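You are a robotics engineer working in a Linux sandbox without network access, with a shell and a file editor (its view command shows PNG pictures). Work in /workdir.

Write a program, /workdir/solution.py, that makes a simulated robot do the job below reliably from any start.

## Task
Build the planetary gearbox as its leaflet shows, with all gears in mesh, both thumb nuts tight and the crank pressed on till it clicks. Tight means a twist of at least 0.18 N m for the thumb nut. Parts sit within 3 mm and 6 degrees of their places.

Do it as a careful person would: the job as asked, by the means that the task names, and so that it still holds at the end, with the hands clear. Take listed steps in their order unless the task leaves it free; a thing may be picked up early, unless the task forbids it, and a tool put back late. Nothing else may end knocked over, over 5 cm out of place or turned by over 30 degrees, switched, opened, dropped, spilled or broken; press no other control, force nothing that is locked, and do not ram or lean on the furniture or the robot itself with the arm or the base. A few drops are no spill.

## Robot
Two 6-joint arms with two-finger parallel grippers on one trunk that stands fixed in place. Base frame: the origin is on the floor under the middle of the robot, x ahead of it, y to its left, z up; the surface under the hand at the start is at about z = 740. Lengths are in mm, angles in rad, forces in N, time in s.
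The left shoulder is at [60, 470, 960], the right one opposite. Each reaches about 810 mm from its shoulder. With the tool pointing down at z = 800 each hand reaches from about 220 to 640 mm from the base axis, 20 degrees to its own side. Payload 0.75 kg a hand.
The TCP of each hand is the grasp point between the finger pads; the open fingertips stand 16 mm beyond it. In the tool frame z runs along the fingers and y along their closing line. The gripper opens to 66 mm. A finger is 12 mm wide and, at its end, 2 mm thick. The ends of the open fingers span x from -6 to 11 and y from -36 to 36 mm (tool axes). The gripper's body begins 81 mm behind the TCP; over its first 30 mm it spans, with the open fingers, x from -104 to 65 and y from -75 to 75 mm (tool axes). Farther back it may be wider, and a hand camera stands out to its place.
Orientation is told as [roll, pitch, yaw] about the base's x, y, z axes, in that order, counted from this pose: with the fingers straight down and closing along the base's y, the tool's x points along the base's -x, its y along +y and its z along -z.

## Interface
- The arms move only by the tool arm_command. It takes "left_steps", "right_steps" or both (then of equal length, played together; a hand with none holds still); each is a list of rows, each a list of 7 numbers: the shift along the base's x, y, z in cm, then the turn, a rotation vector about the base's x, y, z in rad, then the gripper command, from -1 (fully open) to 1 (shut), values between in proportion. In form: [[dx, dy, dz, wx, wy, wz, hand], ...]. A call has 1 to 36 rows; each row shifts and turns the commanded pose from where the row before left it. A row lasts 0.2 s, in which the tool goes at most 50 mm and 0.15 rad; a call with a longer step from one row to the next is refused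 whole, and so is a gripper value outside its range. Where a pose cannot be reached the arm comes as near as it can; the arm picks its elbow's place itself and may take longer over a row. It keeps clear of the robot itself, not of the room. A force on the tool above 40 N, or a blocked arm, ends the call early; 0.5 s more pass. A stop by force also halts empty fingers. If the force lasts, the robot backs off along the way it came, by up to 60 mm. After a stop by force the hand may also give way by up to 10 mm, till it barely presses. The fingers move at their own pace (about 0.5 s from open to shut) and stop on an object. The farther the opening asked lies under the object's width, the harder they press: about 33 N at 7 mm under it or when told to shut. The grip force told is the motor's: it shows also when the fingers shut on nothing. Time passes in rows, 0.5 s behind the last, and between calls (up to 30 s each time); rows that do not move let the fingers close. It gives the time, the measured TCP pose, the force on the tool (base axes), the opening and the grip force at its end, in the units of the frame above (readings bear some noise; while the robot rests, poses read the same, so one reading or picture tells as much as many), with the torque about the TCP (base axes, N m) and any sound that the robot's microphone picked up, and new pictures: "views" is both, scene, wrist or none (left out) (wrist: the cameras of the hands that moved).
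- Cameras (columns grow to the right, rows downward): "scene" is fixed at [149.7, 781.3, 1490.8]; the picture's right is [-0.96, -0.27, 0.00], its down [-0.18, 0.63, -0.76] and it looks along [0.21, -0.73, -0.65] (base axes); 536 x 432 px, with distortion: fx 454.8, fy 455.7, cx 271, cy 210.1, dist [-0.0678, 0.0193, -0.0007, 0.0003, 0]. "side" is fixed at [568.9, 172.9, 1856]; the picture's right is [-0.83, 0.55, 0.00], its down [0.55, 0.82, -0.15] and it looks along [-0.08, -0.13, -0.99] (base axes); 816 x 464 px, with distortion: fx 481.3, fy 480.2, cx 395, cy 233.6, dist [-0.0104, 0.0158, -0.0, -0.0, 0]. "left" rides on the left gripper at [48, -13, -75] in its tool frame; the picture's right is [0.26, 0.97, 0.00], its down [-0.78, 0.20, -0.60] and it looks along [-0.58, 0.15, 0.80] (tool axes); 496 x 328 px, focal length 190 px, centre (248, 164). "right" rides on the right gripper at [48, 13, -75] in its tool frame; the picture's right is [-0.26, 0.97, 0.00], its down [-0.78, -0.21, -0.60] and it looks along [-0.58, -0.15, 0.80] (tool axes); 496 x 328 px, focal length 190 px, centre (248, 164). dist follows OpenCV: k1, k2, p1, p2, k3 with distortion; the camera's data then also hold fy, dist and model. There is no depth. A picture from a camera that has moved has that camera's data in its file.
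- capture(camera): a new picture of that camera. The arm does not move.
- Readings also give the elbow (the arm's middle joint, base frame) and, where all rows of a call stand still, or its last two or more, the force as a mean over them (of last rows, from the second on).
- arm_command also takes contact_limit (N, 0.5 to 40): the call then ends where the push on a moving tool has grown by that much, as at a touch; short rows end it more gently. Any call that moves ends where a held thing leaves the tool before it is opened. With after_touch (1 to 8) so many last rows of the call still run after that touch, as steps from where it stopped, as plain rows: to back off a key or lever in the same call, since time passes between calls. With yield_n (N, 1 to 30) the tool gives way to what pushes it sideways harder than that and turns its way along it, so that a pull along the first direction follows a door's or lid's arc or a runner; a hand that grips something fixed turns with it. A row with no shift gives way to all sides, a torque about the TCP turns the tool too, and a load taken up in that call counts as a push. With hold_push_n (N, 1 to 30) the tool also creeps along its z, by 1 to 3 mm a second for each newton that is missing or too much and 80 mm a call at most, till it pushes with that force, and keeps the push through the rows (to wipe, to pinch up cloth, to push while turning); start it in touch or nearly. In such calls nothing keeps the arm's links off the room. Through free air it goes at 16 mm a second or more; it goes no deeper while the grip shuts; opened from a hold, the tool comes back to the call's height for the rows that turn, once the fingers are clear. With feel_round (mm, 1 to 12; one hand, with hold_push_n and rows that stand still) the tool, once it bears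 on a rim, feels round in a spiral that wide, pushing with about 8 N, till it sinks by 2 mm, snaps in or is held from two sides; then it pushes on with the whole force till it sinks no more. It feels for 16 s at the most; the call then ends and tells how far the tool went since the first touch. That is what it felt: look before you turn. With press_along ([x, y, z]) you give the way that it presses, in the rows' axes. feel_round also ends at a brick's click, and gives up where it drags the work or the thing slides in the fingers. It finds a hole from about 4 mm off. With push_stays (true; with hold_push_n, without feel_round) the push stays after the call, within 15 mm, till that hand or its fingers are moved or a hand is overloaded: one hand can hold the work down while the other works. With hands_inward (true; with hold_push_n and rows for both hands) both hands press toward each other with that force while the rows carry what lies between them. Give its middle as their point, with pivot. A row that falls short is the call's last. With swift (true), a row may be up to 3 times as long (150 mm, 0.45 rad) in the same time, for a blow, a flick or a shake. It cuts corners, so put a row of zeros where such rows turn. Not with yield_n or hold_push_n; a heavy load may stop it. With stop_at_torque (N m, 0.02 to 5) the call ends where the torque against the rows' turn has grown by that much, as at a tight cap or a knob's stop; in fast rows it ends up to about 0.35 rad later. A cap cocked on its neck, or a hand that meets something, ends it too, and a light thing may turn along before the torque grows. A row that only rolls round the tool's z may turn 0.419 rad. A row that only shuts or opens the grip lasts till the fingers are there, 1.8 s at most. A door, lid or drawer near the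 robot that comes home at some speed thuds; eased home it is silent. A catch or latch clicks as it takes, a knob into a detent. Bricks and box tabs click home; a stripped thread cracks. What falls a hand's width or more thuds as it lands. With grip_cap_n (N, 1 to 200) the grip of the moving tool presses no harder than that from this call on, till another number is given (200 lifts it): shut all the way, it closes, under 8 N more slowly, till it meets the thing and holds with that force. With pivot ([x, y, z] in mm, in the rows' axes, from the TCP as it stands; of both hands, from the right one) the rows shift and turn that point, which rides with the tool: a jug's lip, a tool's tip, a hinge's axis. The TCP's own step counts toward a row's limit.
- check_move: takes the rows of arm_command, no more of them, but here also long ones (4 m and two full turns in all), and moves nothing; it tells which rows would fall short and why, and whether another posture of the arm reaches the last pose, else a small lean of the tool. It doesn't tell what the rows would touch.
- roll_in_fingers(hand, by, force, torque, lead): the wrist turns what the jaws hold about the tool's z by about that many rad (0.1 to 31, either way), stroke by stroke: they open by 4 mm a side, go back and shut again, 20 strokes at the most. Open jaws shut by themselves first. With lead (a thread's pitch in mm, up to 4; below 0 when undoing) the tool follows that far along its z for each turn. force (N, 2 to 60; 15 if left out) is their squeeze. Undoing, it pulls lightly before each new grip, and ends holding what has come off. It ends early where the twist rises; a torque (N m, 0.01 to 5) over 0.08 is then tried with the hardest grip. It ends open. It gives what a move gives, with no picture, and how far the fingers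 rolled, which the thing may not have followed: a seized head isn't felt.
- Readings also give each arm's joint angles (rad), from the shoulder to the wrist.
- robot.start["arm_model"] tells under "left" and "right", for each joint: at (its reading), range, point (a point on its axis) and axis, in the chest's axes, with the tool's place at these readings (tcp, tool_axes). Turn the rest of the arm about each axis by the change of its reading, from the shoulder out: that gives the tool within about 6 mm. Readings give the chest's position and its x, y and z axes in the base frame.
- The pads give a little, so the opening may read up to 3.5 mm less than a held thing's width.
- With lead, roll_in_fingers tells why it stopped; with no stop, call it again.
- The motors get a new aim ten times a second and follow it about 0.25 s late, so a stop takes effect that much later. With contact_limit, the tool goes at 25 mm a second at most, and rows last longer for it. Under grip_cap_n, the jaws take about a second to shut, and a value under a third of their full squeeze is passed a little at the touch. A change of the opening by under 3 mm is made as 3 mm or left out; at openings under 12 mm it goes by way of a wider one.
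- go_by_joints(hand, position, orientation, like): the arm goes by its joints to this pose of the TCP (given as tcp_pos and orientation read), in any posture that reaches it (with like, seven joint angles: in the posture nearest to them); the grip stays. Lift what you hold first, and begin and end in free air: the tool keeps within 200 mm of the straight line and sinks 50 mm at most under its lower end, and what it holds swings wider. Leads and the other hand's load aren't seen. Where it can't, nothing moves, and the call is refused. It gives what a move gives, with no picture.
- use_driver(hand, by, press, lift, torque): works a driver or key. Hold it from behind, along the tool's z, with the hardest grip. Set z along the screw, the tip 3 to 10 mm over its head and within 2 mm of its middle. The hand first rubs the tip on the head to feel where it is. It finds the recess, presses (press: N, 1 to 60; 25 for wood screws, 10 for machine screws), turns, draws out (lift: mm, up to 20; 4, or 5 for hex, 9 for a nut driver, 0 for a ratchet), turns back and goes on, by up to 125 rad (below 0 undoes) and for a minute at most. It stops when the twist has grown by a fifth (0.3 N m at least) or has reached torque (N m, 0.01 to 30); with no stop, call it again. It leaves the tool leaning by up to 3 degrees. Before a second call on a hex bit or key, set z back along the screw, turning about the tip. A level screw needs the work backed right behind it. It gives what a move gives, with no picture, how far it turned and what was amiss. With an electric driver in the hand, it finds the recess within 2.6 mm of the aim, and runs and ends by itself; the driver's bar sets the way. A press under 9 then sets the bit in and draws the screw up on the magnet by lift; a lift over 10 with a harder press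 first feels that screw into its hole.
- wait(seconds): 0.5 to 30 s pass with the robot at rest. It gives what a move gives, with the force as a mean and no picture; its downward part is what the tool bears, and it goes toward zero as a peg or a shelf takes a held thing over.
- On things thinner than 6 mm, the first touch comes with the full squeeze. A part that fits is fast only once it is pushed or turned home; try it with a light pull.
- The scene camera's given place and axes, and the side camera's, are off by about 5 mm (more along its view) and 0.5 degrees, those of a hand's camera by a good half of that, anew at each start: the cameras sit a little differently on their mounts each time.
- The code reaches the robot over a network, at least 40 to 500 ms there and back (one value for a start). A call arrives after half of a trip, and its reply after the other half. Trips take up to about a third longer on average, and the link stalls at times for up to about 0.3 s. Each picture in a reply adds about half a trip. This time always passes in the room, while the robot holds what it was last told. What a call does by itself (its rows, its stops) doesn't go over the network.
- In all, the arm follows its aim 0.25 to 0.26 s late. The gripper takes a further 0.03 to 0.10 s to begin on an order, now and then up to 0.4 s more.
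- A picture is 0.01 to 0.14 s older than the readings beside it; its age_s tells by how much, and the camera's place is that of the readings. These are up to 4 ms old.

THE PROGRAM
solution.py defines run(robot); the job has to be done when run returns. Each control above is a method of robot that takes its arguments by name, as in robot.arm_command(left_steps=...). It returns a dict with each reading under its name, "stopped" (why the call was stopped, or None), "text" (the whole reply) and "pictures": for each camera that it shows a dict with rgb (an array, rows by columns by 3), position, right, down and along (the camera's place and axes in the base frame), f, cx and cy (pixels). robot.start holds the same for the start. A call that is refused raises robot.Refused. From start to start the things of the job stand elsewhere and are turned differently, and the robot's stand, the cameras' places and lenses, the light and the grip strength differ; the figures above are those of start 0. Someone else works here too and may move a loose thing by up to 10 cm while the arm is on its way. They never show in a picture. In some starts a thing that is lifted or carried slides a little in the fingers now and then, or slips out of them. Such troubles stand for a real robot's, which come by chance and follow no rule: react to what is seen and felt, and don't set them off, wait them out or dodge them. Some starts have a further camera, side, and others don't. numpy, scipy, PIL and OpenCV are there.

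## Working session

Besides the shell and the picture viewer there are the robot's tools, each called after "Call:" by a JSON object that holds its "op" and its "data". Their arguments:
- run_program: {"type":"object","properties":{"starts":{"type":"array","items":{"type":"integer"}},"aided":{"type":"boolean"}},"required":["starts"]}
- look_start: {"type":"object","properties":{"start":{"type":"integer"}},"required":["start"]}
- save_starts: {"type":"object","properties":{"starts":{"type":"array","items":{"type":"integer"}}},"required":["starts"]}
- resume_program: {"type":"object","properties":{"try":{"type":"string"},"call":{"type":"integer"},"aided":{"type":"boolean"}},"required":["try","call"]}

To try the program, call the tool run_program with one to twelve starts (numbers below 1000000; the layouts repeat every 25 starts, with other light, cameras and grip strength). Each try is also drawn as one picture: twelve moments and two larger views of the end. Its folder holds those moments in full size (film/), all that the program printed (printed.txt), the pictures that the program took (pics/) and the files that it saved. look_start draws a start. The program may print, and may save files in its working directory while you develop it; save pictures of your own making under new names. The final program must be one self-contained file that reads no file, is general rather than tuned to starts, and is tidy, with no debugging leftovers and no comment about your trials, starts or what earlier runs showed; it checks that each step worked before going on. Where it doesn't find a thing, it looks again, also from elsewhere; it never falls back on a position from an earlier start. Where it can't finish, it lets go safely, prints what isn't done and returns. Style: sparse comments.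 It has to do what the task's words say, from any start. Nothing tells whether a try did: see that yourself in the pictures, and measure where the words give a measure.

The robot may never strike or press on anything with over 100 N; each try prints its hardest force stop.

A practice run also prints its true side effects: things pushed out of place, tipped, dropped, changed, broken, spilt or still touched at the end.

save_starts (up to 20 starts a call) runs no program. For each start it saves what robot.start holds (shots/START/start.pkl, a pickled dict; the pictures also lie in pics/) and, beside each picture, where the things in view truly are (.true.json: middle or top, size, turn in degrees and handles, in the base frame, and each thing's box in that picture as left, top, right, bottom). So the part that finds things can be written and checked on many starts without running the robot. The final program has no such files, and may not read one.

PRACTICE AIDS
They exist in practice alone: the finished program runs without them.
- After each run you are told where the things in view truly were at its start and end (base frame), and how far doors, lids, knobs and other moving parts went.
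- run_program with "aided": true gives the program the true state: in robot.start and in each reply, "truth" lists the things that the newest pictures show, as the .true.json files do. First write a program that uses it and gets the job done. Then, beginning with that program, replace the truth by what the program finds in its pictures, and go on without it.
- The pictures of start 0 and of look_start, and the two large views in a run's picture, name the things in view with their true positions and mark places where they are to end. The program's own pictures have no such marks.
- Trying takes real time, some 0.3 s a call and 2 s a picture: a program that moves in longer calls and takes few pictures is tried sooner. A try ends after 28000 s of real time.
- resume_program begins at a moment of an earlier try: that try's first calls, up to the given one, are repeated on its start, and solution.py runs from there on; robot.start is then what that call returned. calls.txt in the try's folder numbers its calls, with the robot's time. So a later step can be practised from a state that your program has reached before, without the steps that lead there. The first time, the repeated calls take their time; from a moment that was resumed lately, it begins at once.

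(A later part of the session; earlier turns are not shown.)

```bash
cd /workdir; cat src/g_bench.py
```

```text
# ---------------------------------------------------------------- the bench

PUT_AREA = np.array([[258.0, -500.0], [640.0, 385.0]])
LEANS = (0, 12, -12, 22, -22, 29, -29, 35, -35, 40, -40, 44, -44, -48)


class Trouble(Exception):
    pass


class Part:
    """A part with its pose T. Once it is built in, seat is its pose on the base."""

    def __init__(self, name, footing, rest=0):
        self.name, self.shape, self.seat, self.tight = name, SHAPES[name], None, False
        self.lay(footing, rest)

    def lay(self, footing, rest):
        self.T, self.rest = footing @ RESTS[self.name][rest], rest

    @property
    def footing(self):
        return self.T @ inv(RESTS[self.name][self.rest])

    @property
    def middle(self):
        return apply(self.T, (self.shape.low + self.shape.high) / 2)

    @property
    def points(self):
        return apply(self.T, self.shape.skin)


def holds(name, rest):
    """Where the fingertips can take a part: their middle, the closing direction and the width."""
    if name == "ring":
        return [(polar(48.6, a) + 10 * UP, a, 11.5) for a in np.arange(5, 360, 10) * DEG if abs(np.sin(a)) > 0.7]
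    if name in ("green", "red"):
        height = 13.2 if name == "green" else 15.8
        return [(polar(10.6, a) + height * UP, a, 53.2) for a in np.arange(3) * 2 * PI / 3]
    if name == "bridge":
        return [(np.array([x, 0, 1.5]), PI / 2, 36.0) for x in (0, -20, 20)]
    if name == "crank" and rest:
        side = RESTS[name][rest][1, 2]
        return [(np.array([15.1, 5 * side, 3]), 0.0, 54.0), (np.array([0, 6 * side, 4]), PI / 2, 12.0)]
    if name == "crank":
        return [(np.array([0, 0, 3.5]), PI / 2, 24.0)]
    height, width = dict(base=(40, 10), bearing=(1.5, 24), planet=(7, 33), sun=(16.5, 18), nut=(4, 25))[name]
    return [(height * UP, a, width) for a in np.arange(15, 180, 30 if name == "planet" else 15) * DEG]


def spare_holds(name):
    """Holds that are only good for moving a part on the table: a carrier's pins."""
    pins = range(3) if name in ("green", "red") else ()
    return [(polar(PIN_R, k * 2 * PI / 3) + (SHAPES[name].high[2] - 10) * UP, a, 10.0) for k in pins for a in np.arange(0, 180, 20) * DEG]


class Grasp:
    """A way to hold a part; T is the tool's pose in the part's frame."""

    def __init__(self, arm, part, middle, closing, width, lean):
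        rise = 4 * np.cos(lean) + 5.25 * abs(np.sin(lean))
        pads = pose(middle + rise * UP, rot_z(closing - PI / 2) @ DOWN @ rot_y(lean))
        self.T = inv(RESTS[part.name][part.rest]) @ pads @ pose([0 if part.name == "nut" and not lean else -2.6, 0, 4 - TIP])
        self.arm, self.width, self.lean, self.cost = arm, width, lean, 0.0
        self.opening = min(width + 14, OPEN)


class Bench:
    """What is on the table, and how to look at it, pick it up and put it down."""

    def __init__(self, robot):
        self.robot = robot
        self.arms = [Arm(robot, name) for name in ("left", "right")]
        self.parts, self.groups, self.leaflet = [], [], np.zeros((0, 3))
        self.active, self.sweeps = None, 0

    def named(self, name):
        return [part for part in self.parts if part.name == name]

    @property
    def base(self):
        bases = self.named("base")
        if not bases:
            raise Trouble("the base wasn't found")
        return bases[0]

    def built(self, name=None):
        return [part for part in self.parts if part.seat is not None and name in (None, part.name)]

    def loose(self, name=None):
        return [part for part in self.parts if part.seat is None and part.name != "base" and name in (None, part.name)]

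    def obstacles(self, near, without=(), within=190.0):
        points = np.vstack([self.leaflet] + [part.points for part in self.parts if part not in without])
        return points[norm(points[:, :2] - near[:2], axis=1) < within]

    def screens(self, near, without=()):
        return [(p.shape, p.T) for p in self.parts if p not in without and norm(p.middle - near) < 130]

    # ------------------------------------------------ getting about

    def use(self, arm):
        """Only one arm works at a time; the other waits at its side."""
        if self.active not in (None, arm):
            self.park(self.active)
        self.active = arm

    def park(self, arm):
        self.travel(arm, pose([300, -450 * arm.side, 940], DOWN))

    def aloft(self, arm, T, height):
        T = shifted(T, UP * max(height - T[2, 3], 0))
        for _ in range(40):
            if arm.room(T) > 0 and T[0, 3] < 610:
                break
            T = shifted(T, 6 * unit((arm.shoulder - T[:3, 3]) * [1, 1, 0]))
        return T

    def travel(self, arm, T, **options):
        """Goes to T over everything on the way."""
        a, b = arm.tool[:3, 3], T[:3, 3]
        hang, spread = TIP + 4, 60.0
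        if arm.held:
            hang = max(hang, a[2] - apply(arm.tool @ arm.carried, arm.held.shape.skin)[:, 2].min())
            spread = max(spread, norm(apply(arm.carried, arm.held.shape.skin)[:, :2], axis=1).max())
        points = np.vstack([p.points for p in self.parts if p is not arm.held] + [[*a[:2], TABLE + 25]])
        along = np.clip((points - a)[:, :2] @ (b - a)[:2] / max(norm((b - a)[:2]) ** 2, 1), 0, 1)
        beside = norm((points - a - along[:, None] * (b - a))[:, :2], axis=1)
        height = points[beside < spread + 60, 2].max() + hang + 14
        for _ in range(6):
            start, end = (arm.solve(self.aloft(arm, U, height)) for U in (arm.tool, T))
            way = [arm.tool_at(q) for q in arm.straight(start, end, np.linspace(0, 1, 14)[1:-1])]
            if all(hand_gap(U, OPEN, self.obstacles(U[:3, 3], [arm.held])) > 6 for U in way):
                break
            height += 15
        stopped = arm.go(self.aloft(arm, arm.tool, height), self.aloft(arm, T, height), T, **options)
        if stopped:
            raise Trouble(f"the {arm.name} arm was stopped on its way: {stopped}")

    # ------------------------------------------------ looking

    def scan(self, arm, points, distance=270.0):
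        self.use(arm)
        arm.set_opening(OPEN)
        pics = []
        for k, point in enumerate(points):
            T = arm.viewpoint(point, distance, arm.side * (0.6 if k % 2 else 0.16), max(point[0] - 480, 0) * 0.002)
            if T is not None:
                self.travel(arm, T)
                pics.append(arm.look())
        return pics

    def sweep(self):
        pics, shift = [], (0, 45, -45)[self.sweeps % 3]
        self.sweeps += 1
        for arm in self.arms:
            rows = [(x, 410) for x in range(290, 700, 100)] + [(x, 90) for x in range(690, 200, -100)]
            pics += self.scan(arm, [np.array([x - abs(shift) / 2, shift - arm.side * y - 20, TABLE]) for x, y in rows])
        return pics

    def survey(self):
        """Finds all parts and the leaflet, and calibrates the arms on them."""
        for arm in self.arms:
            self.use(arm)
            arm.open_to(OPEN)
            self.park(arm)
            arm.find_mount([self.robot.start["pictures"][arm.name], arm.look().shot])
        sheet = find_leaflet(self.search(10))
        ys = np.arange(-LEAFLET_HALF - 8, LEAFLET_HALF + 9, 8) if sheet is not None else np.arange(-400, 401, 8)
        face = [[0.55 * z - 3, y, z] for y in ys for z in np.arange(0, 270, 12)]
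        self.leaflet = apply(flat_pose(680, 0) if sheet is None else sheet, face)

    def search(self, doubt=3):
        """Looks all over the table for the parts that aren't built in, from new places while some are missing."""
        built = self.built() if len(self.built()) > 1 else []
        wanted = {name: n - sum(part.name == name for part in built) for name, n in COUNT.items()}
        pics, sightings = [], []
        for _ in range(3):
            for pic in self.sweep():
                if built:
                    pic.hide(np.vstack([part.points for part in built]))
                pics.append(pic)
                sightings += detect(pic, [name for name in wanted if wanted[name]], doubt)
            for gate in (35, 18, 14) if doubt > 5 else (14,):
                groups = choose(gather(sightings, gate), wanted)
                footings = calibrate(self.arms, groups + self.groups)
            if len(groups) == sum(wanted.values()):
                break
        self.parts = built + [Part(g[0].name, footing, g[0].rest) for g, footing in zip(groups, footings)]
        self.groups += groups
        return pics

    def inspect(self, arm, part, reaches=(7, 4, 2), doubt=2.0):
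        """Looks for a loose part where it is thought to be, and notes where it is."""
        pic = arm.look()
        doubt = 0.25 if part.name == "bearing" else doubt
        seen = sight(pic, part.name, part.footing, part.rest, doubt, reaches, self.screens(part.middle, [part]))
        if seen.fit.score < 0.42 or seen.fit.share < 0.3:
            return None
        part.lay(seen.T, seen.rest)
        return seen

    # ------------------------------------------------ picking and putting

    def reach_cost(self, arm, T, opening, others, rise=45.0, least=1.5):
        """How awkward it is to bring the hand down to T; infinite where it can't be done."""
        room = min(arm.room(T), arm.room(shifted(T, rise * UP)))
        gap = min(hand_gap(T, opening, others), hand_gap(shifted(T, 45 * UP), OPEN, others)) if room > 0.02 else 0
        return 12 / (gap + 1.5 - least) + 0.1 / room + 0.3 * abs(arm.solve(T)[5]) if gap > least else np.inf

    def grasps(self, part, leans=(0,)):
        """The feasible grasps of a loose part, the best first."""
        others, own, found = self.obstacles(part.middle, [part]), part.points, []
        places = holds(part.name, part.rest) + (spare_holds(part.name) if leans == LEANS else [])
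        for arm, (middle, closing, width), flip, lean in itertools.product(self.arms, places, (0, PI), leans):
            grasp = Grasp(arm, part, middle, closing + flip, width, lean * DEG)
            T = part.T @ grasp.T
            grasp.cost = self.reach_cost(arm, T, grasp.opening, others) + abs(lean) / 15 + 0.04 * norm(middle[:2])
            if grasp.cost < np.inf and hand_gap(T, grasp.opening, own) > 0.5:
                found.append(grasp)
        return sorted(found, key=lambda grasp: grasp.cost)

    def pick(self, part, grasp):
        """Closes the fingers on the part."""
        arm, planned = grasp.arm, part.T
        self.use(arm)
        arm.set_opening(OPEN)
        self.travel(arm, shifted(part.T @ grasp.T, 45 * UP))
        seen = [self.inspect(arm, part)]
        if not seen[0] or norm(offset(planned, part.T)[:3]) > 15:
            raise Trouble(f"the {part.name} isn't where it was")
        arm.set_opening(grasp.opening)
        for height in (16, 0):
            target = shifted(self.levelled(part, planned) @ grasp.T, height * UP)
            arm.go(target, pace=12)
            arm.settle(target, *((0.7, 1.0) if height == 0 else (1.2, 3.0)))
            seen.append(self.inspect(arm, part, (3, 2), 1.0))
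        if part.name != "bearing":
            self.groups.append([s for s in seen if s])
        arm.taken_from = self.levelled(part, planned)
        self.close_on(part, grasp)
        arm.carried = arm.gripped = inv(arm.tool) @ arm.taken_from
        arm.carried[1, 3] = inv(grasp.T)[1, 3]

    def close_on(self, part, grasp):
        arm = grasp.arm
        arm.open_to(0)
        if abs(arm.width - grasp.width) > 5:
            self.let_go(arm, grasp.opening)
            raise Trouble(f"the {part.name} wasn't gripped")
        arm.held = part

    def levelled(self, part, like):
        """The part's pose, lying flat and turned as much like the given pose as its symmetry allows."""
        footing, rest = part.footing, RESTS[part.name][part.rest]
        yaw = yaw_of(like @ inv(rest))
        yaw += wrap(yaw_of(footing) - yaw, PERIOD[part.name] or 1e-9)
        return flat_pose(*footing[:3, 3], yaw) @ rest

    def let_go(self, arm, opening, rise=45.0):
        arm.rest()
        arm.open_to(opening)
        arm.held = None
        arm.go(self.aloft(arm, arm.tool, arm.tool[2, 3] + rise), pace=15)

    def check_hold(self, arm, pic):
        """Refits the held part in the fingers, where it may have slid or swung."""
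        part, pads = arm.held, pose([2.6, 0, TIP - 4])
        if arm.width < 3:
            arm.held = None
            raise Trouble(f"the {part.name} slipped out of the fingers")
        held, T = [(part.shape, inv(pads) @ arm.gripped)], inv(arm.mount) @ pads
        fit = fit_pose(pic, held, T, [1, 1, 1, 0.01, 0.01, 0.04], reaches=(5, 3, 2))
        slid = max((fit_pose(pic, held, nudged(T, [x, 0, z, 0, swing, 0]), [4, 1, 4, 0.02, 0.15, 0.05], prior=T)
                    for x, z, swing in ((0, 0, 0), (-3, 0, 0), (3, 0, 0), (0, 4, 0), (0, 0, 0.2), (0, 0, -0.2))), key=lambda f: f.score)
        if slid.score > max(fit.score + 0.1, 0.4):
            arm.carried = arm.gripped = arm.mount @ slid.T @ held[0][1]
        elif fit.score > 0.3:
            arm.carried = arm.mount @ fit.T @ held[0][1]
        part.T = arm.tool @ arm.carried

    def lower(self, arm, T):
        """Lowers the tool to T in short steps, and tells how far above it something stopped it."""
        while True:
            height = max(-arm.miss(T)[2] - 8, -2.5)
            arm.go(shifted(T, height * UP), pace=4, free=False)
            if height < -2 or -arm.miss(T)[2] > height + 4.5:
                return -arm.miss(T)[2]

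    def put(self, arm, T, opening):
        """Puts the held part down on the table, at the pose T."""
        part = arm.held
        self.travel(arm, shifted(T, 25 * UP) @ inv(arm.carried))
        self.check_hold(arm, arm.look())
        self.lower(arm, T @ inv(arm.carried))
        part.T = arm.tool @ arm.carried
        self.let_go(arm, opening)

    def spots(self, part, keep_out, rest):
        """Footings at which the part would lie clear of everything, with their costs."""
        free = np.zeros(((AREA[1] - AREA[0]) / GRID).astype(int), np.uint8)

        def cell(P):
            return tuple(np.moveaxis(np.clip(((P[..., :2] - AREA[0]) / GRID).astype(int), 0, np.array(free.shape) - 1), -1, 0))
        (x0, x1), (y0, y1) = cell(PUT_AREA)
        free[x0:x1, y0:y1] = 1
        for P in [self.leaflet[self.leaflet[:, 2] < TABLE + 130], *keep_out] + [p.points for p in self.parts if p is not part]:
            cv2.fillConvexPoly(free, cv2.convexHull(np.int32(np.c_[cell(P)[::-1]])), 0)
        away = cv2.distanceTransform(free, cv2.DIST_L2, 3) * GRID
        outline = apply(RESTS[part.name][rest], part.shape.skin) * [1, 1, 0]
        outline = outline[np.unique((outline / 8).round(), axis=0, return_index=True)[1]]
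        grid = np.array(list(itertools.product(*(np.arange(a, b, 15) for a, b in PUT_AREA.T))))
        far = np.min([norm(grid - arm.shoulder[:2], axis=1) for arm in self.arms], 0)
        effort = norm(grid - part.T[:2, 3], axis=1) / 300 + np.maximum(far - 530, 0) / 25
        found = []
        for yaw in yaw_of(part.footing) + np.arange(0, 360, 20) * DEG:
            clear = away[cell(grid[:, None] + (outline @ rot_z(yaw).T)[:, :2])].min(1)
            cost = effort + 40 / np.clip(clear, 1, 45) + 0.3 * abs(wrap(yaw - yaw_of(part.footing)))
            found += [(cost[k], flat_pose(*grid[k], yaw=yaw)) for k in np.flatnonzero(clear > 14)]
        return sorted(found, key=lambda pair: pair[0])

    def plan_move(self, part, grasps, keep_out, serves, tips=()):
        """A grasp and a pose to put the part down in, if possible one that serves what comes next.
        With tips it is to stand up there, short of upright by one of these angles."""
        rest, plans = 0 if tips else part.rest, []
        spots = self.spots(part, keep_out, rest)
        for grasp in [g for arm in self.arms for g in [g for g in grasps if g.arm is arm][:4]]:
            ways = [(5 * abs(tip), self.tipped(part, grasp, tip)) for tip in tips] or [(0, RESTS[part.name][rest])]
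            taken = []
            for (cost, footing), (extra, way) in itertools.product(spots, ways):
                T = footing @ way @ grasp.T
                if norm(T[:3, 3] - 200 * T[:3, 2] - grasp.arm.shoulder) > 603 or any(norm(T - U) < 25 for U in taken):
                    continue
                extra += self.reach_cost(grasp.arm, T, grasp.opening, self.obstacles(T[:3, 3], [part])) if grasp.arm.room(T) > 0.02 else np.inf
                if extra < np.inf:
                    plans.append((grasp.cost + cost + extra, grasp, footing, footing @ way))
                    taken.append(T)
                    if len(taken) > 7:
                        break
        if not plans:
            raise Trouble(f"there is no way to move the {part.name}")
        plans.sort(key=lambda plan: plan[0])
        was = part.T, part.rest
        for _, grasp, footing, T in plans[:20] + plans[:1]:
            part.lay(footing, rest)
            if serves(part):
                break
        part.T, part.rest = was
        return grasp, T

    @staticmethod
    def tipped(part, grasp, tip):
        """The part's pose over its footing when it is tipped about its x and rests on an edge or a fingertip."""
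        T = pose(R=rot([tip, 0, 0]))
        lowest = np.vstack([part.shape.skin, apply(grasp.T, [[-2.5, 0, TIP], [8, 0, TIP]])])
        return shifted(T, -UP * apply(T, lowest)[:, 2].min())

    def move_aside(self, part, serves, keep_out=()):
        grasp, T = self.plan_move(part, self.grasps(part, LEANS), keep_out, serves)
        self.pick(part, grasp)
        self.put(grasp.arm, T, grasp.opening)
        part.lay(on_table(part.footing), part.rest)
        self.inspect(grasp.arm, part)
```

```bash
cd /workdir; cat src/h_job.py
```

```text
# ---------------------------------------------------------------- the job

ORDER = ["bearing", "green", "ring", *["planet"] * 3, "red", "ring", *["planet"] * 3, "sun", "bridge", "nut", "nut", "crank"]
# The height of each part's underside on the base, and how far above it the part first meets its guide.
SEAT = dict(bearing=[10], green=[19], ring=[31, 51], planet=[36] * 3 + [56] * 3, red=[36], sun=[56], bridge=[71], nut=[79, 79], crank=[81])
ENTRY = dict(bearing=[55], green=[46], ring=[61, 41], planet=[15] * 6, red=[29], sun=[14], bridge=[21], nut=[13, 13], crank=[12])
# How far above its seat a part may be let go; the fingers take it as deep as they fit.
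DROPS = dict(planet=(4, 5.5, 7, 8.5), nut=(6,), crank=(1,))
# How far above its seat a part may seem to stand; a nut rests on its thread, the bearing shows poorly.
LEEWAY = dict(nut=10.5, bearing=20.0)
STROKE = 2.85
PLATE = np.array([78.0, 55.0])


class Job(Bench):
    # ------------------------------------------------ bringing the base within reach of both arms

    def home_cost(self, T):
        """Zero where both arms reach the post from above, and an arm with a nut on its side reaches both studs."""
        sides = {np.sign(nut.T[1, 3]) for nut in self.named("nut")} or {1}
        yaw = min(max(abs(wrap(yaw_of(T) - side * 35 * DEG, PI)) - 22 * DEG, 0) for side in sides)
        return max(norm(T[:2, 3] - [352, 0]) - 15, 0) / 20 + yaw / (10 * DEG)

    @staticmethod
    def way(A, B, steps):
        turn = wrap(yaw_of(B) - yaw_of(A))
        return [flat_pose(*(A[:2, 3] + s * (B - A)[:2, 3]), yaw=yaw_of(A) + s * turn) for s in np.linspace(0, 1, steps)]

    def in_the_way(self, goal):
        way, found = self.way(self.base.T, goal, 9), []
        for part in self.loose():
            points = part.points[::5]
            gaps = [(np.abs(apply(inv(T), points)[:, :2]) - PLATE).max(1).min() for T in way]
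            if (gaps < np.r_[0, 8, np.full(6, 14), 22]).any():
                found.append(part)
        return found

    def plan_base(self):
        """The next move of the base: its grasp, its goal and the parts that lie in the way."""
        base, plans = self.base, []
        grasps = self.grasps(base, LEANS)
        for x, y, yaw in itertools.product((345, 352, 359), (-7, 0, 7), np.arange(-170, 181, 10) * DEG):
            goal = flat_pose(x, y, yaw=yaw)
            turn = abs(wrap(yaw - yaw_of(base.T)))
            if turn < 100 * DEG:
                blockers, home = self.in_the_way(goal), self.home_cost(goal)
                plans.append((len(blockers) + 0.3 * turn + (home + 3) * (home > 0) + norm([x - 352, y]) / 30, goal, blockers))
        for _, goal, blockers in sorted(plans, key=lambda plan: plan[0]):
            for grasp in grasps:
                if all(grasp.arm.room(shifted(T, 40 * UP) @ grasp.T) > 0.03 for T in self.way(base.T, goal, 5)[:0:-1]):
                    return grasp, goal, blockers
        raise Trouble("the base is out of reach")

    def bring_base(self):
        for _ in range(14):
            if self.home_cost(self.base.T) < 0.5:
                self.base.seat = np.eye(4)
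                return
            self.base.seat = None
            grasp, goal, blockers = self.plan_base()
            if blockers:
                keep_out = [apply(T, self.base.shape.skin * [1.08, 1.1, 1]) for T in self.way(self.base.T, goal, 9)]
                movable = [part for part in blockers if self.grasps(part, LEANS)] or blockers
                self.move_aside(movable[0], self.grasps, keep_out)
            else:
                self.move_base(grasp, goal)
        raise Trouble("the base couldn't be brought within reach")

    def move_base(self, grasp, goal):
        """Carries the base by its post, just off the table."""
        base, arm = self.base, grasp.arm
        self.pick(base, grasp)
        lag, way = arm.lag.copy(), self.way(base.T, goal, 6)
        for T in way[:1] + way + [goal]:
            arm.go(shifted(T, 12 * UP) @ inv(arm.carried), pace=10)
        arm.lag = lag
        arm.go(goal @ inv(arm.carried), pace=3, free=False)
        base.T = on_table(arm.tool @ arm.carried)
        self.let_go(arm, grasp.opening, 70)
        if not self.inspect(arm, base):
            raise Trouble("the base isn't where it was put")

    # ------------------------------------------------ seats

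    def seats(self, name):
        """The poses on the base that the next part of this kind may take."""
        level = len(self.built(name))
        z, turns = SEAT[name][level], np.arange(0, 360, 30) * DEG
        if name in ("ring", "bridge"):
            return [flat_pose(0, 0, z, yaw) for yaw in (0, PI)]
        if name == "nut":
            far = np.sign(self.base.T[0, 0])
            return [flat_pose((-far if level else far) * STUD_X, 0, z, yaw) for yaw in turns]
        if name in ("red", "sun"):
            carrier = self.built("green" if name == "red" else "red")[0]
            return [flat_pose(0, 0, z, 4 * yaw_of(carrier.seat) + yaw) for yaw in turns]
        if name == "planet":
            carrier = self.built("green" if level < 3 else "red")[0]
            pins = [yaw_of(carrier.seat) + k * 2 * PI / 3 for k in range(3)]
            free = [a for a in pins if all(norm(p.seat[:3, 3] - polar(PIN_R, a) - z * UP) > 15 for p in self.built(name))]
            return [flat_pose(*polar(PIN_R, a)[:2], z, 15 * DEG - 2 * a + yaw) for a in free for yaw in turns]
        return [flat_pose(0, 0, z, yaw) for yaw in turns]

    def best_seat(self, part, arm, hold, opening):
        """The cost and the pose of the handiest seat for a part with the tool at hold."""
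        others = self.obstacles(self.base.middle, [part])
        drop = DROPS.get(part.name, [0])[-1]
        rise = ENTRY[part.name][len(self.built(part.name))] + 25 - drop
        return min(((self.reach_cost(arm, self.base.T @ shifted(seat, drop * UP) @ hold, opening, others, rise, 0.2), seat)
                    for seat in self.seats(part.name)), key=lambda pair: pair[0])

    def plan_fit(self, parts):
        """The best way to take one of these parts straight to its seat: the part and its grasp, or None."""
        plans = []
        for part in parts:
            grasps = [] if part.rest else self.grasps(part)
            for arm in self.arms:
                for grasp in [g for g in grasps if g.arm is arm][:1 if PERIOD[part.name] < 1 else 6]:
                    plans.append((grasp.cost + self.best_seat(part, arm, grasp.T, grasp.width + 5)[0], part, grasp))
        cost, *plan = min(plans, key=lambda plan: plan[0], default=[np.inf])
        return plan if cost < np.inf else None

    def fetch(self, name):
        """Takes a part of this kind in a grasp that can seat it, after moving or turning it where need be."""
        for _ in range(5):
            parts = self.loose(name)
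            if not parts:
                raise Trouble(f"the {name} wasn't found")
            plan = self.plan_fit(parts)
            if plan:
                self.pick(*plan)
                return plan
            part = min(parts, key=lambda p: min((g.cost for g in self.grasps(p, LEANS)), default=np.inf))
            if not part.rest:
                self.move_aside(part, lambda p: self.plan_fit([p]))
            elif self.tipping_grasps(part):
                self.tip_up(part)
            else:
                self.move_aside(part, self.tipping_grasps)
        raise Trouble(f"the {name} can't be taken to its seat")

    def tipping_grasps(self, part):
        return [g for g in self.grasps(part, (-44, -36, -29, 38, 29, 21)) if g.T[2, 2] < -0.3 and abs(g.T[0, 1]) > 0.9]

    def tip_up(self, part):
        """Turns the crank from its side onto its underside."""
        side = np.sign(RESTS[part.name][part.rest][2, 1])
        tips = [side * a * DEG for a in (0, 9, 18, 27)]
        grasp, T = self.plan_move(part, self.tipping_grasps(part), (), lambda p: self.plan_fit([p]), tips)
        self.pick(part, grasp)
        self.put(grasp.arm, T, grasp.opening)
        part.lay(on_table(part.T), 0)
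        if not self.inspect(grasp.arm, part):
            raise Trouble("the crank didn't stand up")

    # ------------------------------------------------ fitting

    def place_gearbox(self, T):
        for part in self.built():
            part.T = T @ part.seat

    def match_gearbox(self, pic, T, reaches=(7, 4, 2)):
        """The fit of the base and of what is fixed to it, near the pose T."""
        back = inv(pic.eye)
        level = back @ flat_pose(*T[:3, 3], yaw_of(T))
        fixed = [part for part in self.built() if part.name in ("base", "ring", "bridge")]
        screens = [(part.shape, level @ part.seat) for part in self.built() if part not in fixed]
        screens += [(part.shape, back @ part.T) for part in [pic.arm.held] if part]
        return fit_pose(pic, [(part.shape, part.seat) for part in fixed], level, [6, 6, 2, 0.008, 0.008, 0.1], screens, reaches)

    def locate(self, arm, reaches=(5, 3, 2)):
        """Refits the gearbox, the turn of its top stage and the held part. Gives the picture."""
        pic = arm.look()
        if arm.held:
            self.check_hold(arm, pic)
        fit = self.match_gearbox(pic, self.base.T, reaches)
        least = max(fit.score + 0.08, 0.38)
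        for r in (1, 9, 18, 27, 36):
            if fit.score > (0.47 if r < 20 else 0.34):
                break
            for a, yaw in itertools.product(np.arange(0, 2 * PI, 9.5 / r), (-0.09, 0, 0.09)):
                other = self.match_gearbox(pic, self.base.T @ flat_pose(*polar(r, a), yaw))
                fit = other if other.score > max(least, fit.score) else fit
        if fit.score < 0.3:
            raise Trouble("the base isn't where it was")
        self.place_gearbox(pic.eye @ fit.T)
        if self.built("green") and not self.built("sun"):
            self.match_stage(pic)
        return pic

    def match_stage(self, pic):
        """Finds how far the top carrier has turned; its planets roll along in their ring."""
        carrier = (self.built("red") or self.built("green"))[0]
        stage = [carrier] + [planet for planet in self.built("planet") if planet.seat[2, 3] > carrier.seat[2, 3] + 5]
        back = inv(pic.eye)
        screens = [(p.shape, back @ p.T) for p in self.built() + [pic.arm.held] if p and p not in stage]

        def seats(turn):
            return [flat_pose(0, 0, 0, turn) @ p.seat @ flat_pose(0, 0, 0, 0 if p is carrier else -3 * turn) for p in stage]
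        scores = {turn: fit_pose(pic, [(p.shape, seat) for p, seat in zip(stage, seats(turn))], back @ self.base.T,
                                 [0.3, 0.3, 0.3, 0.003, 0.003, 0.001], screens, (2,)).score for turn in np.arange(-9, 10) * DEG}
        turn = max(scores, key=scores.get)
        if scores[turn] > 0.3:
            for part, seat in zip(stage, seats(turn)):
                part.seat = seat
            self.place_gearbox(self.base.T)

    def nearest_seat(self, name, seat):
        return min(self.seats(name), key=lambda other: norm(offset(seat, other) * [1, 1, 1, 30, 30, 30]))

    def line_up(self, part, grasp):
        """Brings the held part just over its guide. Gives its seat."""
        arm, entry = grasp.arm, ENTRY[part.name][len(self.built(part.name))]
        seat = self.best_seat(part, arm, inv(arm.carried), grasp.width + 5)[1]

        def target(height):
            return shifted(self.base.T @ seat, (entry + height) * UP) @ inv(arm.carried)
        self.travel(arm, self.aloft(arm, target(25), TABLE + 125))
        self.locate(arm, (8, 4, 2))
        for height in (12, 4, 4):
            seat = self.nearest_seat(part.name, seat)
            arm.go(target(height), pace=8)
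            arm.settle(target(height), *((0.4, 1.5) if height < 5 else (1.5, 3)))
            self.locate(arm)
        seat = self.nearest_seat(part.name, seat)
        arm.settle(target(4), 0.4, 1.5)
        return seat

    def insert(self, part, grasp):
        """Lowers the held part to its seat, feeling for the way where it catches. Gives that seat."""
        arm, entry = grasp.arm, ENTRY[part.name][len(self.built(part.name))]
        for _ in range(4):
            seat = self.line_up(part, grasp)
            for drop in DROPS.get(part.name, [0]):
                T = self.base.T @ shifted(seat, drop * UP) @ inv(arm.carried)
                if hand_gap(T, grasp.width + 5, self.obstacles(T[:3, 3], [part])) > 0.5:
                    break
            slack = min(4, entry - drop - 4)
            if self.lower(arm, T) > slack and not arm.feel():
                continue
            if -arm.miss(T)[2] < slack:
                return seat
        raise Trouble(f"the {part.name} doesn't go in")

    def standing_off(self, pic, part):
        """How high a built part is seen to stand over its seat."""
        back = inv(pic.eye)
        screens = [(shape, back @ T) for shape, T in self.screens(part.middle, [part])]
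        fits = {z: fit_pose(pic, [(part.shape, np.eye(4))], back @ shifted(part.T, z * UP), [0.7, 0.7, 4, 0.03, 0.03, 0.15], screens, (5, 3, 2))
                for z in (0, 6, 13)}
        return (pic.eye @ fits[max(fits, key=lambda z: fits[z].score - 0.004 * z)].T)[2, 3] - part.T[2, 3]

    def fit(self, name, count):
        """Puts a part of this kind on its seat, and takes it up again if it stays short of it."""
        if len(self.built(name)) == count:
            return
        if len(self.built()) < 2:
            self.bring_base()
        part, grasp = self.fetch(name)
        arm = grasp.arm
        for _ in range(3):
            part.seat = self.insert(part, grasp)
            part.T = self.base.T @ part.seat
            left_at = inv(self.base.T) @ arm.tool
            self.let_go(arm, grasp.width + 5, TABLE + 115 - part.T[2, 3])
            if self.standing_off(self.locate(arm), part) < LEEWAY.get(name, 4.5):
                return
            arm.go(self.base.T @ left_at, pace=8)
            arm.settle(self.base.T @ left_at, tries=3)
            part.seat = None
            self.close_on(part, grasp)
        raise Trouble(f"the {name} doesn't stay on its seat")

    # ------------------------------------------------ nuts and crank

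    def handiest_arm(self, T):
        arm = max(self.arms, key=lambda arm: min(arm.room(arm.rolled(shifted(T, z * UP), 0)) for z in (0, 25)) + 0.1 * (arm is self.active))
        self.use(arm)
        return arm

    def screw_down(self):
        """Turns the loose nut down its stud, stroke by stroke, till it is tight."""
        nut = next(nut for nut in self.built("nut") if not nut.tight)

        def over_nut(height):
            return pose(apply(self.base.T, [*nut.seat[:2, 3], 87 + TIP + height]), DOWN)
        arm, drags, peaks, stopped = self.handiest_arm(over_nut(0)), [], [0, 0], None
        arm.set_opening(39)
        self.travel(arm, arm.rolled(over_nut(25), 0))
        self.locate(arm)
        for _ in range(20):
            arm.go(arm.rolled(over_nut(4), -STROKE))
            drags.append(-arm.twist)
            self.locate(arm)
            arm.settle(arm.rolled(over_nut(0), -STROKE))
            arm.rest(arm.rolled(over_nut(0), -STROKE))
            arm.open_to(0)
            if abs(arm.width - 24.5) > 4:
                self.let_go(arm, 39)
                raise Trouble("the nut wasn't gripped")
            if stopped:
                peaks.append(self.tighten(arm, np.mean(drags)))
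                if peaks[-1] > 0.24 or min(peaks[-3:]) > 0.2:
                    nut.tight = True
                    self.let_go(arm, 39)
                    return
            if not stopped or peaks[-1] < 0.12:
                stopped = arm.roll(STROKE - arm.side * arm.q[5], still=0, stop_at_torque=0.12)
            self.let_go(arm, 39, 4)
        raise Trouble("the nut doesn't get tight")

    @staticmethod
    def tighten(arm, drag):
        """Turns on in small steps. Gives the most twist that the nut took."""
        peak = 0.0
        for step in range(30):
            arm.roll(0.03, still=2)
            twist = arm.twist - drag
            peak = max(peak, twist)
            if peak > 0.27 or twist < peak - 0.12 or (step > 5 and peak < 0.08):
                break
        return peak

    def press_crank(self):
        """Presses on the hub with a fingertip on either side of the shaft, till it clicks."""
        crank = self.built("crank")[0]

        def over_hub(height):
            return crank.T @ pose([0, 0, 12.5 + height], DOWN) @ pose([-2.6, 0, -TIP])
        arm = self.active if self.active.room(over_hub(20)) > 0.02 else self.handiest_arm(over_hub(0))
        arm.set_opening(17)
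        self.travel(arm, over_hub(20))
        for height in (8, 4, 3):
            self.locate(arm)
            arm.settle(over_hub(height), 0.5, 1.5)
        arm.clicked = False
        self.lower(arm, over_hub(0))
        for push in range(8, 44, 3):
            if arm.clicked or arm.rest(over_hub(0), push):
                break
        arm.rest(over_hub(0))
        arm.go(over_hub(30), pace=10)
        if not arm.clicked:
            raise Trouble("the crank didn't click")

    # ------------------------------------------------ the whole job

    def steps(self):
        yield "placing the base", self.bring_base
        for k, name in enumerate(ORDER):
            yield f"the {name}", functools.partial(self.fit, name, ORDER[:k + 1].count(name))
            if name == "nut":
                yield "tightening a nut", self.screw_down
        yield "pressing the crank on", self.press_crank

    def free_hands(self):
        for arm in self.arms:
            if arm.held and arm.width > 3:
                self.put(arm, arm.taken_from, arm.width + 12)
            arm.held = None

    def attempt(self, step):
        """Does a step; after a trouble it frees the hands, looks at the table anew and tries again."""
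        for tries in range(5):
            try:
                if tries:
                    self.free_hands()
                    self.search()
                return step()
            except (Trouble, self.robot.Refused) as error:
                trouble = error
        raise Trouble(trouble)

    def retire(self):
        for action in (self.free_hands, *(functools.partial(self.park, arm) for arm in self.arms)):
            try:
                action()
            except (Trouble, self.robot.Refused) as trouble:
                print(f"While clearing the hands: {trouble}.")


def run(robot):
    job = Job(robot)
    to_do = [("finding the parts", job.survey), *job.steps()]
    try:
        while to_do:
            job.attempt(to_do[0][1])
            del to_do[0]
    except Trouble as trouble:
        print(f"Stopped because {trouble}. Not done: {', '.join(what for what, _ in to_do)}.")
    job.retire()
```

```bash
cd /workdir; cat dev/wrap.py dev/t8.py dev/lib.py dev/resurvey.py dev/edge.py dev/dry.py
```

```text
# ======== dev only ========
import pickle, time, os, traceback, sys
np.set_printoptions(precision=2, suppress=True, linewidth=200)
LOG = []
def rec(kind, **kw):
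    if not OUT: OUT.append(open('log.pkl','wb'))
    LOG.append(dict(kind=kind, **kw));pickle.dump(LOG[-1],OUT[0]);del LOG[:-60]
OUT=[]
class Proxy:
    def __init__(s, robot):
        s._r, s.start, s.Refused, s.n, s.truth, s.t = robot, robot.start, robot.Refused, 0, {}, 0
    def __getattr__(s, name):
        f = getattr(s._r, name)
        def call(**kw):
            r = f(**kw); s.n += 1; s.t = r.get('t', s.t)
            rec('call', name=name, args=kw, reply=r, n=s.n)
            return r
        return call
_go = Arm.go
def go(self, *poses, **kw):
    b = dict(q0=self.q.copy(), aim0=self.aim.copy(), lag=self.lag.copy(), want=self.solve(poses[-1]))
    out = _go(self, *poses, **kw)
    rec('go', hand=self.name, q=self.q.copy(), aim=self.aim.copy(), miss=self.tool[:3, 3] - poses[-1][:3, 3], free=kw.get('free', True) and not out, **b)
    return out
Arm.go = go
def dump():
    OUT[0].flush()

NAMES={'gearbox base':'base','thrust bearing':'bearing','pulley carrier':'green','geared carrier':'red','ring gear':'ring','planet gear':'planet','sun gear':'sun','bridge bar':'bridge','thumb nut':'nut','hand crank':'crank'}
def truth(name, near):
    for e in LOG[::-1][:40]:
        T=[t for t in (e.get('reply') or {}).get('truth') or [] if NAMES.get(t['name'])==name and norm(np.array(t['centre'])-near)<40]
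        if T:
            t=min(T,key=lambda t:norm(np.array(t['centre'])-near));return f"{t['centre']} yaw {t['yaw']} tilt {t['tilt']} z {t['foot_top_z']}"
_fit=fit_pose
def fit_pose(pic, parts, T, spread, screens=(), *a, **kw):
    f=_fit(pic, parts, T, spread, screens, *a, **kw)
    nm=lambda s:next((n for n in SHAPES if SHAPES[n] is s),'?')
    if DEBUG[0]: rec('fit',n=PROXY[0].n,who=sys._getframe(1).f_code.co_name,parts=[(nm(s),p) for s,p in parts],T0=T,T=f.T,score=f.score,share=f.share,count=f.count,info=f.info,spread=spread,screens=[(nm(s),p) for s,p in screens],eye=pic.eye if pic.arm else None,mount=pic.arm.mount if pic.arm else None)
    return f
DEBUG=[False];PROXY=[None]
def save_state(B,tag=''):
    keep=B.robot
    class P(pickle.Pickler):
        def persistent_id(s,o):
            if o is keep: return 'robot'
            if isinstance(o,Shape): return next(n for n in SHAPES if SHAPES[n] is o)
        def reducer_override(s,o):
            if type(o).__name__ in CLASSES and type(o) is globals()[type(o).__name__]:
                return dict,([('__cls',type(o).__name__)],),None,None,iter((k,v) for k,v in o.__dict__.items() if k!='reply')
            return NotImplemented
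    P(open(f'state{keep.n}.pkl','wb')).dump(B)
CLASSES=('Bench','Job','Arm','Part','Sighting','Fit','Grasp')
def load_state(path,robot):
    class U(pickle.Unpickler):
        def persistent_load(s,i): return robot if i=='robot' else SHAPES[i]
    memo={}
    def fix(o):
        if id(o) in memo: return memo[id(o)][1]
        if isinstance(o,dict) and '__cls' in o:
            n=object.__new__(globals()[o['__cls']]);memo[id(o)]=(o,n)
            for k,v in o.items():
                if k!='__cls': setattr(n,k,fix(v))
            return n
        if isinstance(o,list): return [fix(v) for v in o]
        if isinstance(o,tuple): return tuple(fix(v) for v in o)
        if isinstance(o,dict): return {k:fix(v) for k,v in o.items()}
        return o
    return fix(U(open(path,'rb')).load())
def hook(cls,name,after=None,before=None):
    f=getattr(cls,name)
    def g(self,*a,**k):
        if before: before(self,*a,**k)
        r=f(self,*a,**k)
        if after: after(self,r,*a,**k)
        return r
    setattr(cls,name,g)
LINES=[];SHORT=[]
def note(*a,loud=False):
    s=f'[{PROXY[0].n}] '+' '.join(str(x) for x in a);LINES.append(s);rec('note',text=s,n=PROXY[0].n)
    open('notes.txt','a').write(s+'\n')
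    if loud: SHORT.append(s)
def r1(x): return np.round(x,1)
hook(Bench,'pick',lambda B,r,p,g:note('pick',p.name,g.arm.name,'lean',round(g.lean/DEG),'at',r1(p.T[:3,3]),'w',g.arm.width,'cost',r1(g.cost)))
hook(Bench,'put',lambda B,r,a,T,o:note('put',r1(T[:3,3])))
hook(Bench,'search',lambda B,r,*a:note('search',len(B.parts),[n for n in COUNT if len(B.named(n))!=COUNT[n]],loud=len(B.parts)!=17))
hook(Bench,'lower',lambda B,r,a,T:note('lower',a.held and a.held.name,'short',r1(r),'miss',r1(a.miss(T)[:2]),'F',a.force))
hook(Job,'insert',lambda B,r,p,g:note('inserted',p.name,r1((inv(B.base.T)@g.arm.tool@g.arm.carried)[:3,3]-r[:3,3])))
hook(Job,'standing_off',lambda B,r,a,p:note('stands',p.name,r1(r),truth(p.name,p.middle),loud=p.name!='bearing' and abs(r-6*(p.name=='nut'))>3))
_t=Job.tighten
def tighten(arm,drag):
    r=_t(arm,drag);note('tighten',round(r,2),'drag',round(drag,2));return r
Job.tighten=staticmethod(tighten)
_ch=Bench.check_hold
def check_hold(B,arm,pic):
    g=arm.gripped;_ch(B,arm,pic)
    if arm.gripped is not g: d=offset(pose([2.6,0,12]),arm.gripped@inv(g)@pose([2.6,0,12]));note('slid',arm.held.name,r1(d[:3]),r1(d[3:]/DEG),loud=True)
Bench.check_hold=check_hold
_play=Arm.play
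def play(self,aims,still=1,**o):
    r=_play(self,aims,still,**o)
    if r and 'torque grew' not in r: note('STOP',r[:130],loud='feel_round' not in o)
    if 'feel_round' in o: note('feel',[l for l in self.reply['text'].split('\n') if 'first touch' in l],r is None,loud=False);SHORT.append(f'[{PROXY[0].n}] feel '+self.held.name)
    if self.reply.get('heard'): note('heard',self.reply['heard'],self.force,loud=True)
    return r
Arm.play=play
_init=Trouble.__init__
Trouble.__init__=lambda s,m:(note('TROUBLE',m,loud=isinstance(m,str)),_init(s,m))[1]
FIRST=[0];RESUME=[None]
def run(robot):
    robot=PROXY[0]=Proxy(robot);rec('start',reply=robot.start)
    try:
        job=load_state(RESUME[0],robot) if RESUME[0] else Job(robot)
        if RESUME[0]: robot.n=int(RESUME[0].split('state')[-1][:-4]);DEBUG[0]=True
        to_do=[("finding the parts",job.survey),*job.steps()]
        try:
            for k in range(getattr(job,'k',0),len(to_do)):
                note('STEP',k,to_do[k][0]);job.attempt(to_do[k][1]);DEBUG[0]=True;job.k=k+1;save_state(job)
                if k==0: note('crank',[(p.rest,r1(p.T[:2,3]),round(yaw_of(p.T)/DEG)) for p in job.named('crank')],'leaflet',r1(job.leaflet[0]),r1(job.leaflet[-23]))
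            SHORT.append('DONE')
        except Trouble as e: SHORT.append(f'FAILED at {to_do[k][0]}: {e}')
        job.retire()
    finally:
        dump();print(' | '.join(SHORT)[-900:])
import sys,glob,pickle,os,time,json
sys.path.insert(0,'/workdir/dev')
exec(''.join(open(f).read() for f in sorted(glob.glob('/workdir/src/[a-z]_*.py'))))
from sheet import sheet
np.set_printoptions(precision=2,suppress=True,linewidth=200)
_s=open('/workdir/dev/ov.py').read()
exec(_s[_s.index('NAMES='):_s.index('def dark_free')])
def rundir(run,start=None): return sorted(glob.glob(f'/workdir/runs/{int(run):03d}_start'+('*' if start is None else str(start))))[0]
def readlog(path,first=False):
    L=[];f=open(path,'rb')
    while True:
        try: e=pickle.load(f)
        except (EOFError,pickle.UnpicklingError): return L
        if isinstance(e,list): return e
        L.append(e)
        if first: return L
def load(run,start=None):
    d=rundir(run,start);L=readlog(d+'/log.pkl')
    if len(L[0]['reply'].get('pictures') or {})<2:
        for d0 in sorted(glob.glob('/workdir/runs/*_'+d.split('_')[-1]+'/log.pkl'))[::-1]:
            st=readlog(d0,True)[0]
            if len(st['reply'].get('pictures') or {})>2: L[0]=st;break
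    return L
class Fake:
    def __init__(s,start): s.start=start
def replay(L):
    """arms and the pictures they took"""
    st=L[0]['reply'];arms={h:Arm(Fake(st),h) for h in('left','right')}
    for h,a in arms.items(): a.find_mount([st['pictures'][h]])
    pics=[]
    for e in L:
        if e['kind']=='call':
            r=e['reply']
            if 'left_tcp_pos' in r:
                for a in arms.values(): a.take(r)
            for h in arms:
                if h in (r.get('pictures') or {}):
                    p=arms[h].view(r['pictures'][h]);p.truth=r.get('truth');p.n=e['n'];pics.append(p)
    return arms,pics
def masked(pic):
    im=pic.raw[:,:,::-1].astype(np.uint8).copy()
    cs,_=cv2.findContours((pic.free<.5).astype(np.uint8),cv2.RETR_LIST,cv2.CHAIN_APPROX_SIMPLE)
    cv2.drawContours(im,cs,-1,(255,0,255),1);return im
exec(open('/workdir/dev/lib.py').read())
def resurvey(rs):
    d=rundir(*rs.split(':'));n0=min(int(f.split('state')[-1][:-4]) for f in glob.glob(d+'/state*.pkl'));f=open(d+'/log.pkl','rb');st=pickle.load(f)['reply']
    J=Job(Fake(st));E=[];TR={}
    while True:
        e=pickle.load(f)
        if e['kind']!='call': continue
        E.append(e)
        for t in e['reply'].get('truth') or []:
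            if t['name'] in NAMES: TR[t['name'],tuple(t['centre'])]=t
        if e['n']>=n0: break
    pics=[];first=set()
    for e in E:
        if e['name']=='arm_command':
            for a in J.arms: a.take(e['reply'])
        else:
            a=[a for a in J.arms if a.name==e['args']['camera']][0];sh=e['reply']['pictures'][a.name]
            if a.name not in first: first.add(a.name);a.find_mount([st['pictures'][a.name],sh])
            else: pics.append(a.view(sh))
    n=[0]
    def sweep(): n[0]+=1;return pics[20*n[0]-20:20*n[0]]
    J.sweep=sweep;J.pics=J.search(10)
    return J,[(NAMES[t['name']],true_pose(t)[1]) for t in TR.values() if t['tilt']<10]
def errors(J,TR):
    pairs=[(p,min((T for n,T in TR if n==p.name),key=lambda T:norm(T[:2,3]-p.T[:2,3]))) for p in J.parts if any(n==p.name for n,_ in TR)]
    X=np.array([np.r_[p.T[:2,3],1] for p,_ in pairs]);Y=np.array([T[:2,3] for _,T in pairs]);w=np.ones(len(X))
    for _ in range(5): M=np.linalg.lstsq(X*w[:,None],Y*w[:,None],rcond=None)[0];r=norm(X@M-Y,axis=1);w=1/(1+r/2)
    return [(p.name,round(float(e),1),round(float(sum(s.weight for s in g)),2)) for (p,_),e in zip(pairs,r) for g in [J.groups[J.parts.index(p)]] if e>3.5 or sum(s.weight for s in g)<0.4]
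if __name__=='__main__':
  for rs in sys.argv[1:]:
    t0=time.time();J,TR=resurvey(rs);print(rs,len(J.parts),errors(J,TR),'%.0fs'%(time.time()-t0),'edge' in dir(J) or ('find_edge' in globals() and find_edge(J.pics)),flush=True)
    if len(sys.argv)==2:
        for g in J.groups:
            if g[0].name=='sun': print([(s.spot.round(),round(s.fit.score,2),round(s.weight,2),round(s.T[2,3])) for s in g])
exec(open('/workdir/dev/lib.py').read())
src=open('/workdir/dev/wrap.py').read();exec(src[src.index('CLASSES='):])
def survey_pics(rs):
    d=rundir(*rs.split(':'));n0=min(int(f.split('state')[-1][:-4]) for f in glob.glob(d+'/state*.pkl'));B=load_state(f'{d}/state{n0}.pkl',None);pics=[];f=open(d+'/log.pkl','rb');pickle.load(f)
    while True:
        e=pickle.load(f)
        if e['kind']!='call': continue
        if e['name']=='arm_command':
            for a in B.arms: a.take(e['reply'])
        else:
            a=[a for a in B.arms if a.name==e['args']['camera']][0];pics.append(a.view(e['reply']['pictures'][a.name]));pics[-1].truth=e['reply'].get('truth')
        if e['n']>=n0: return B,pics[2:]
if __name__=='__main__':
  ims=[]
  for rs in sys.argv[1:]:
    B,pics=survey_pics(rs);box=np.array([[150.,-500],[400,500]])
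    V=[top_view(p,np.dstack([p.rgb,p.paint('table')]),0,box) for p in pics];seen=sum(v for _,v in V)
    M=sum(i*v[...,None] for i,v in V)/np.maximum(seen,1)[...,None];t=M[...,3]
    step=correlate(t,np.r_[-np.ones(4),np.ones(4)][:,None]/4)*(cv2.erode((seen>0).astype(np.uint8),np.ones((9,1)))>0)
    print(rs,[150+2.5*int(step[:,j-15:j+15].mean(1).argmax()) for j in(80,140,200,260,320)])
    ims.append(np.clip(M[...,2::-1]*150,0,255).astype(np.uint8))
  sheet(ims,3,'/workdir/dev/v/a.png')
exec(open('/workdir/dev/lib.py').read());exec(open('/workdir/dev/layouts.py').read())
st=pickle.load(open('/workdir/shots/0/start.pkl','rb'))
class Dry(Job):
    def pick(s,part,g):
        g.arm.held,g.arm.carried=part,inv(g.T);s.ev.append(f"{part.name[:2]}{g.arm.name[0].upper()}"+(f"{g.lean/DEG:.0f}" if g.lean else ''))
    def put(s,arm,T,o): arm.held.T=T;arm.held=None;s.ev[-1]='('+s.ev[-1]+')'
    def inspect(s,*a): return True
    def move_base(s,g,goal): s.base.T=goal;s.ev.append(f"[base{g.arm.name[0]}{g.lean/DEG:.0f} {yaw_of(goal)/DEG:.0f}]")
    def fit(s,name,count=0):
        part,g=s.fetch(name);c,seat=s.best_seat(part,g.arm,g.T,g.width+5)
        part.seat,part.T=seat,s.base.T@seat;g.arm.held=None
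        if c+g.cost>8: s.ev[-1]+=f'!{g.cost:.0f}+{c:.0f}'
def crank_true(s):
    for s2 in (s,s+25):
        for f in glob.glob(f'/workdir/shots/{s2}/pics/*.true.json'):
            for t in json.load(open(f))['things']:
                if t['name']=='hand crank': return t
if __name__=='__main__':
  for k in map(int,sys.argv[1:]):
    B=Dry(Fake(st));B.ev=[];t0=time.time()
    for n,T in layout(k):
        if n=='crank':
            t=crank_true(k);F=flat_pose(*t['centre'][:2],yaw=t['yaw']*DEG)
            B.parts.append(Part(n,F@pose([-15,10,0]),2))
        else: B.parts.append(Part(n,T))
    rng=np.random.default_rng(k)
    for n in ('crank','nut'):
      while len(B.named(n))<COUNT[n]:
        F=flat_pose(rng.uniform(290,640),rng.uniform(-300,300),yaw=rng.uniform(0,6.3));p=Part(n,F,2*(n=='crank'))
        if min(norm(q.points[::3,None,:2]-p.points[None,::9,:2],axis=2).min() for q in B.parts)>25 and not any(overlap(q.name,q.T,n,F) for q in B.parts): B.parts.append(p)
    B.leaflet=apply(flat_pose(735,0),[[0.55*z-3,y,z] for y in np.arange(-220,221,8) for z in np.arange(0,270,12)])
    try:
        B.bring_base()
        for n in ORDER:
            if B.loose(n): B.fit(n)
            else: B.ev.append('-'+n)
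    except (Trouble,IndexError) as e: B.ev.append('FAIL '+str(e))
    print(k,len(B.parts),f'{time.time()-t0:.0f}s',' '.join(B.ev),flush=True)
```

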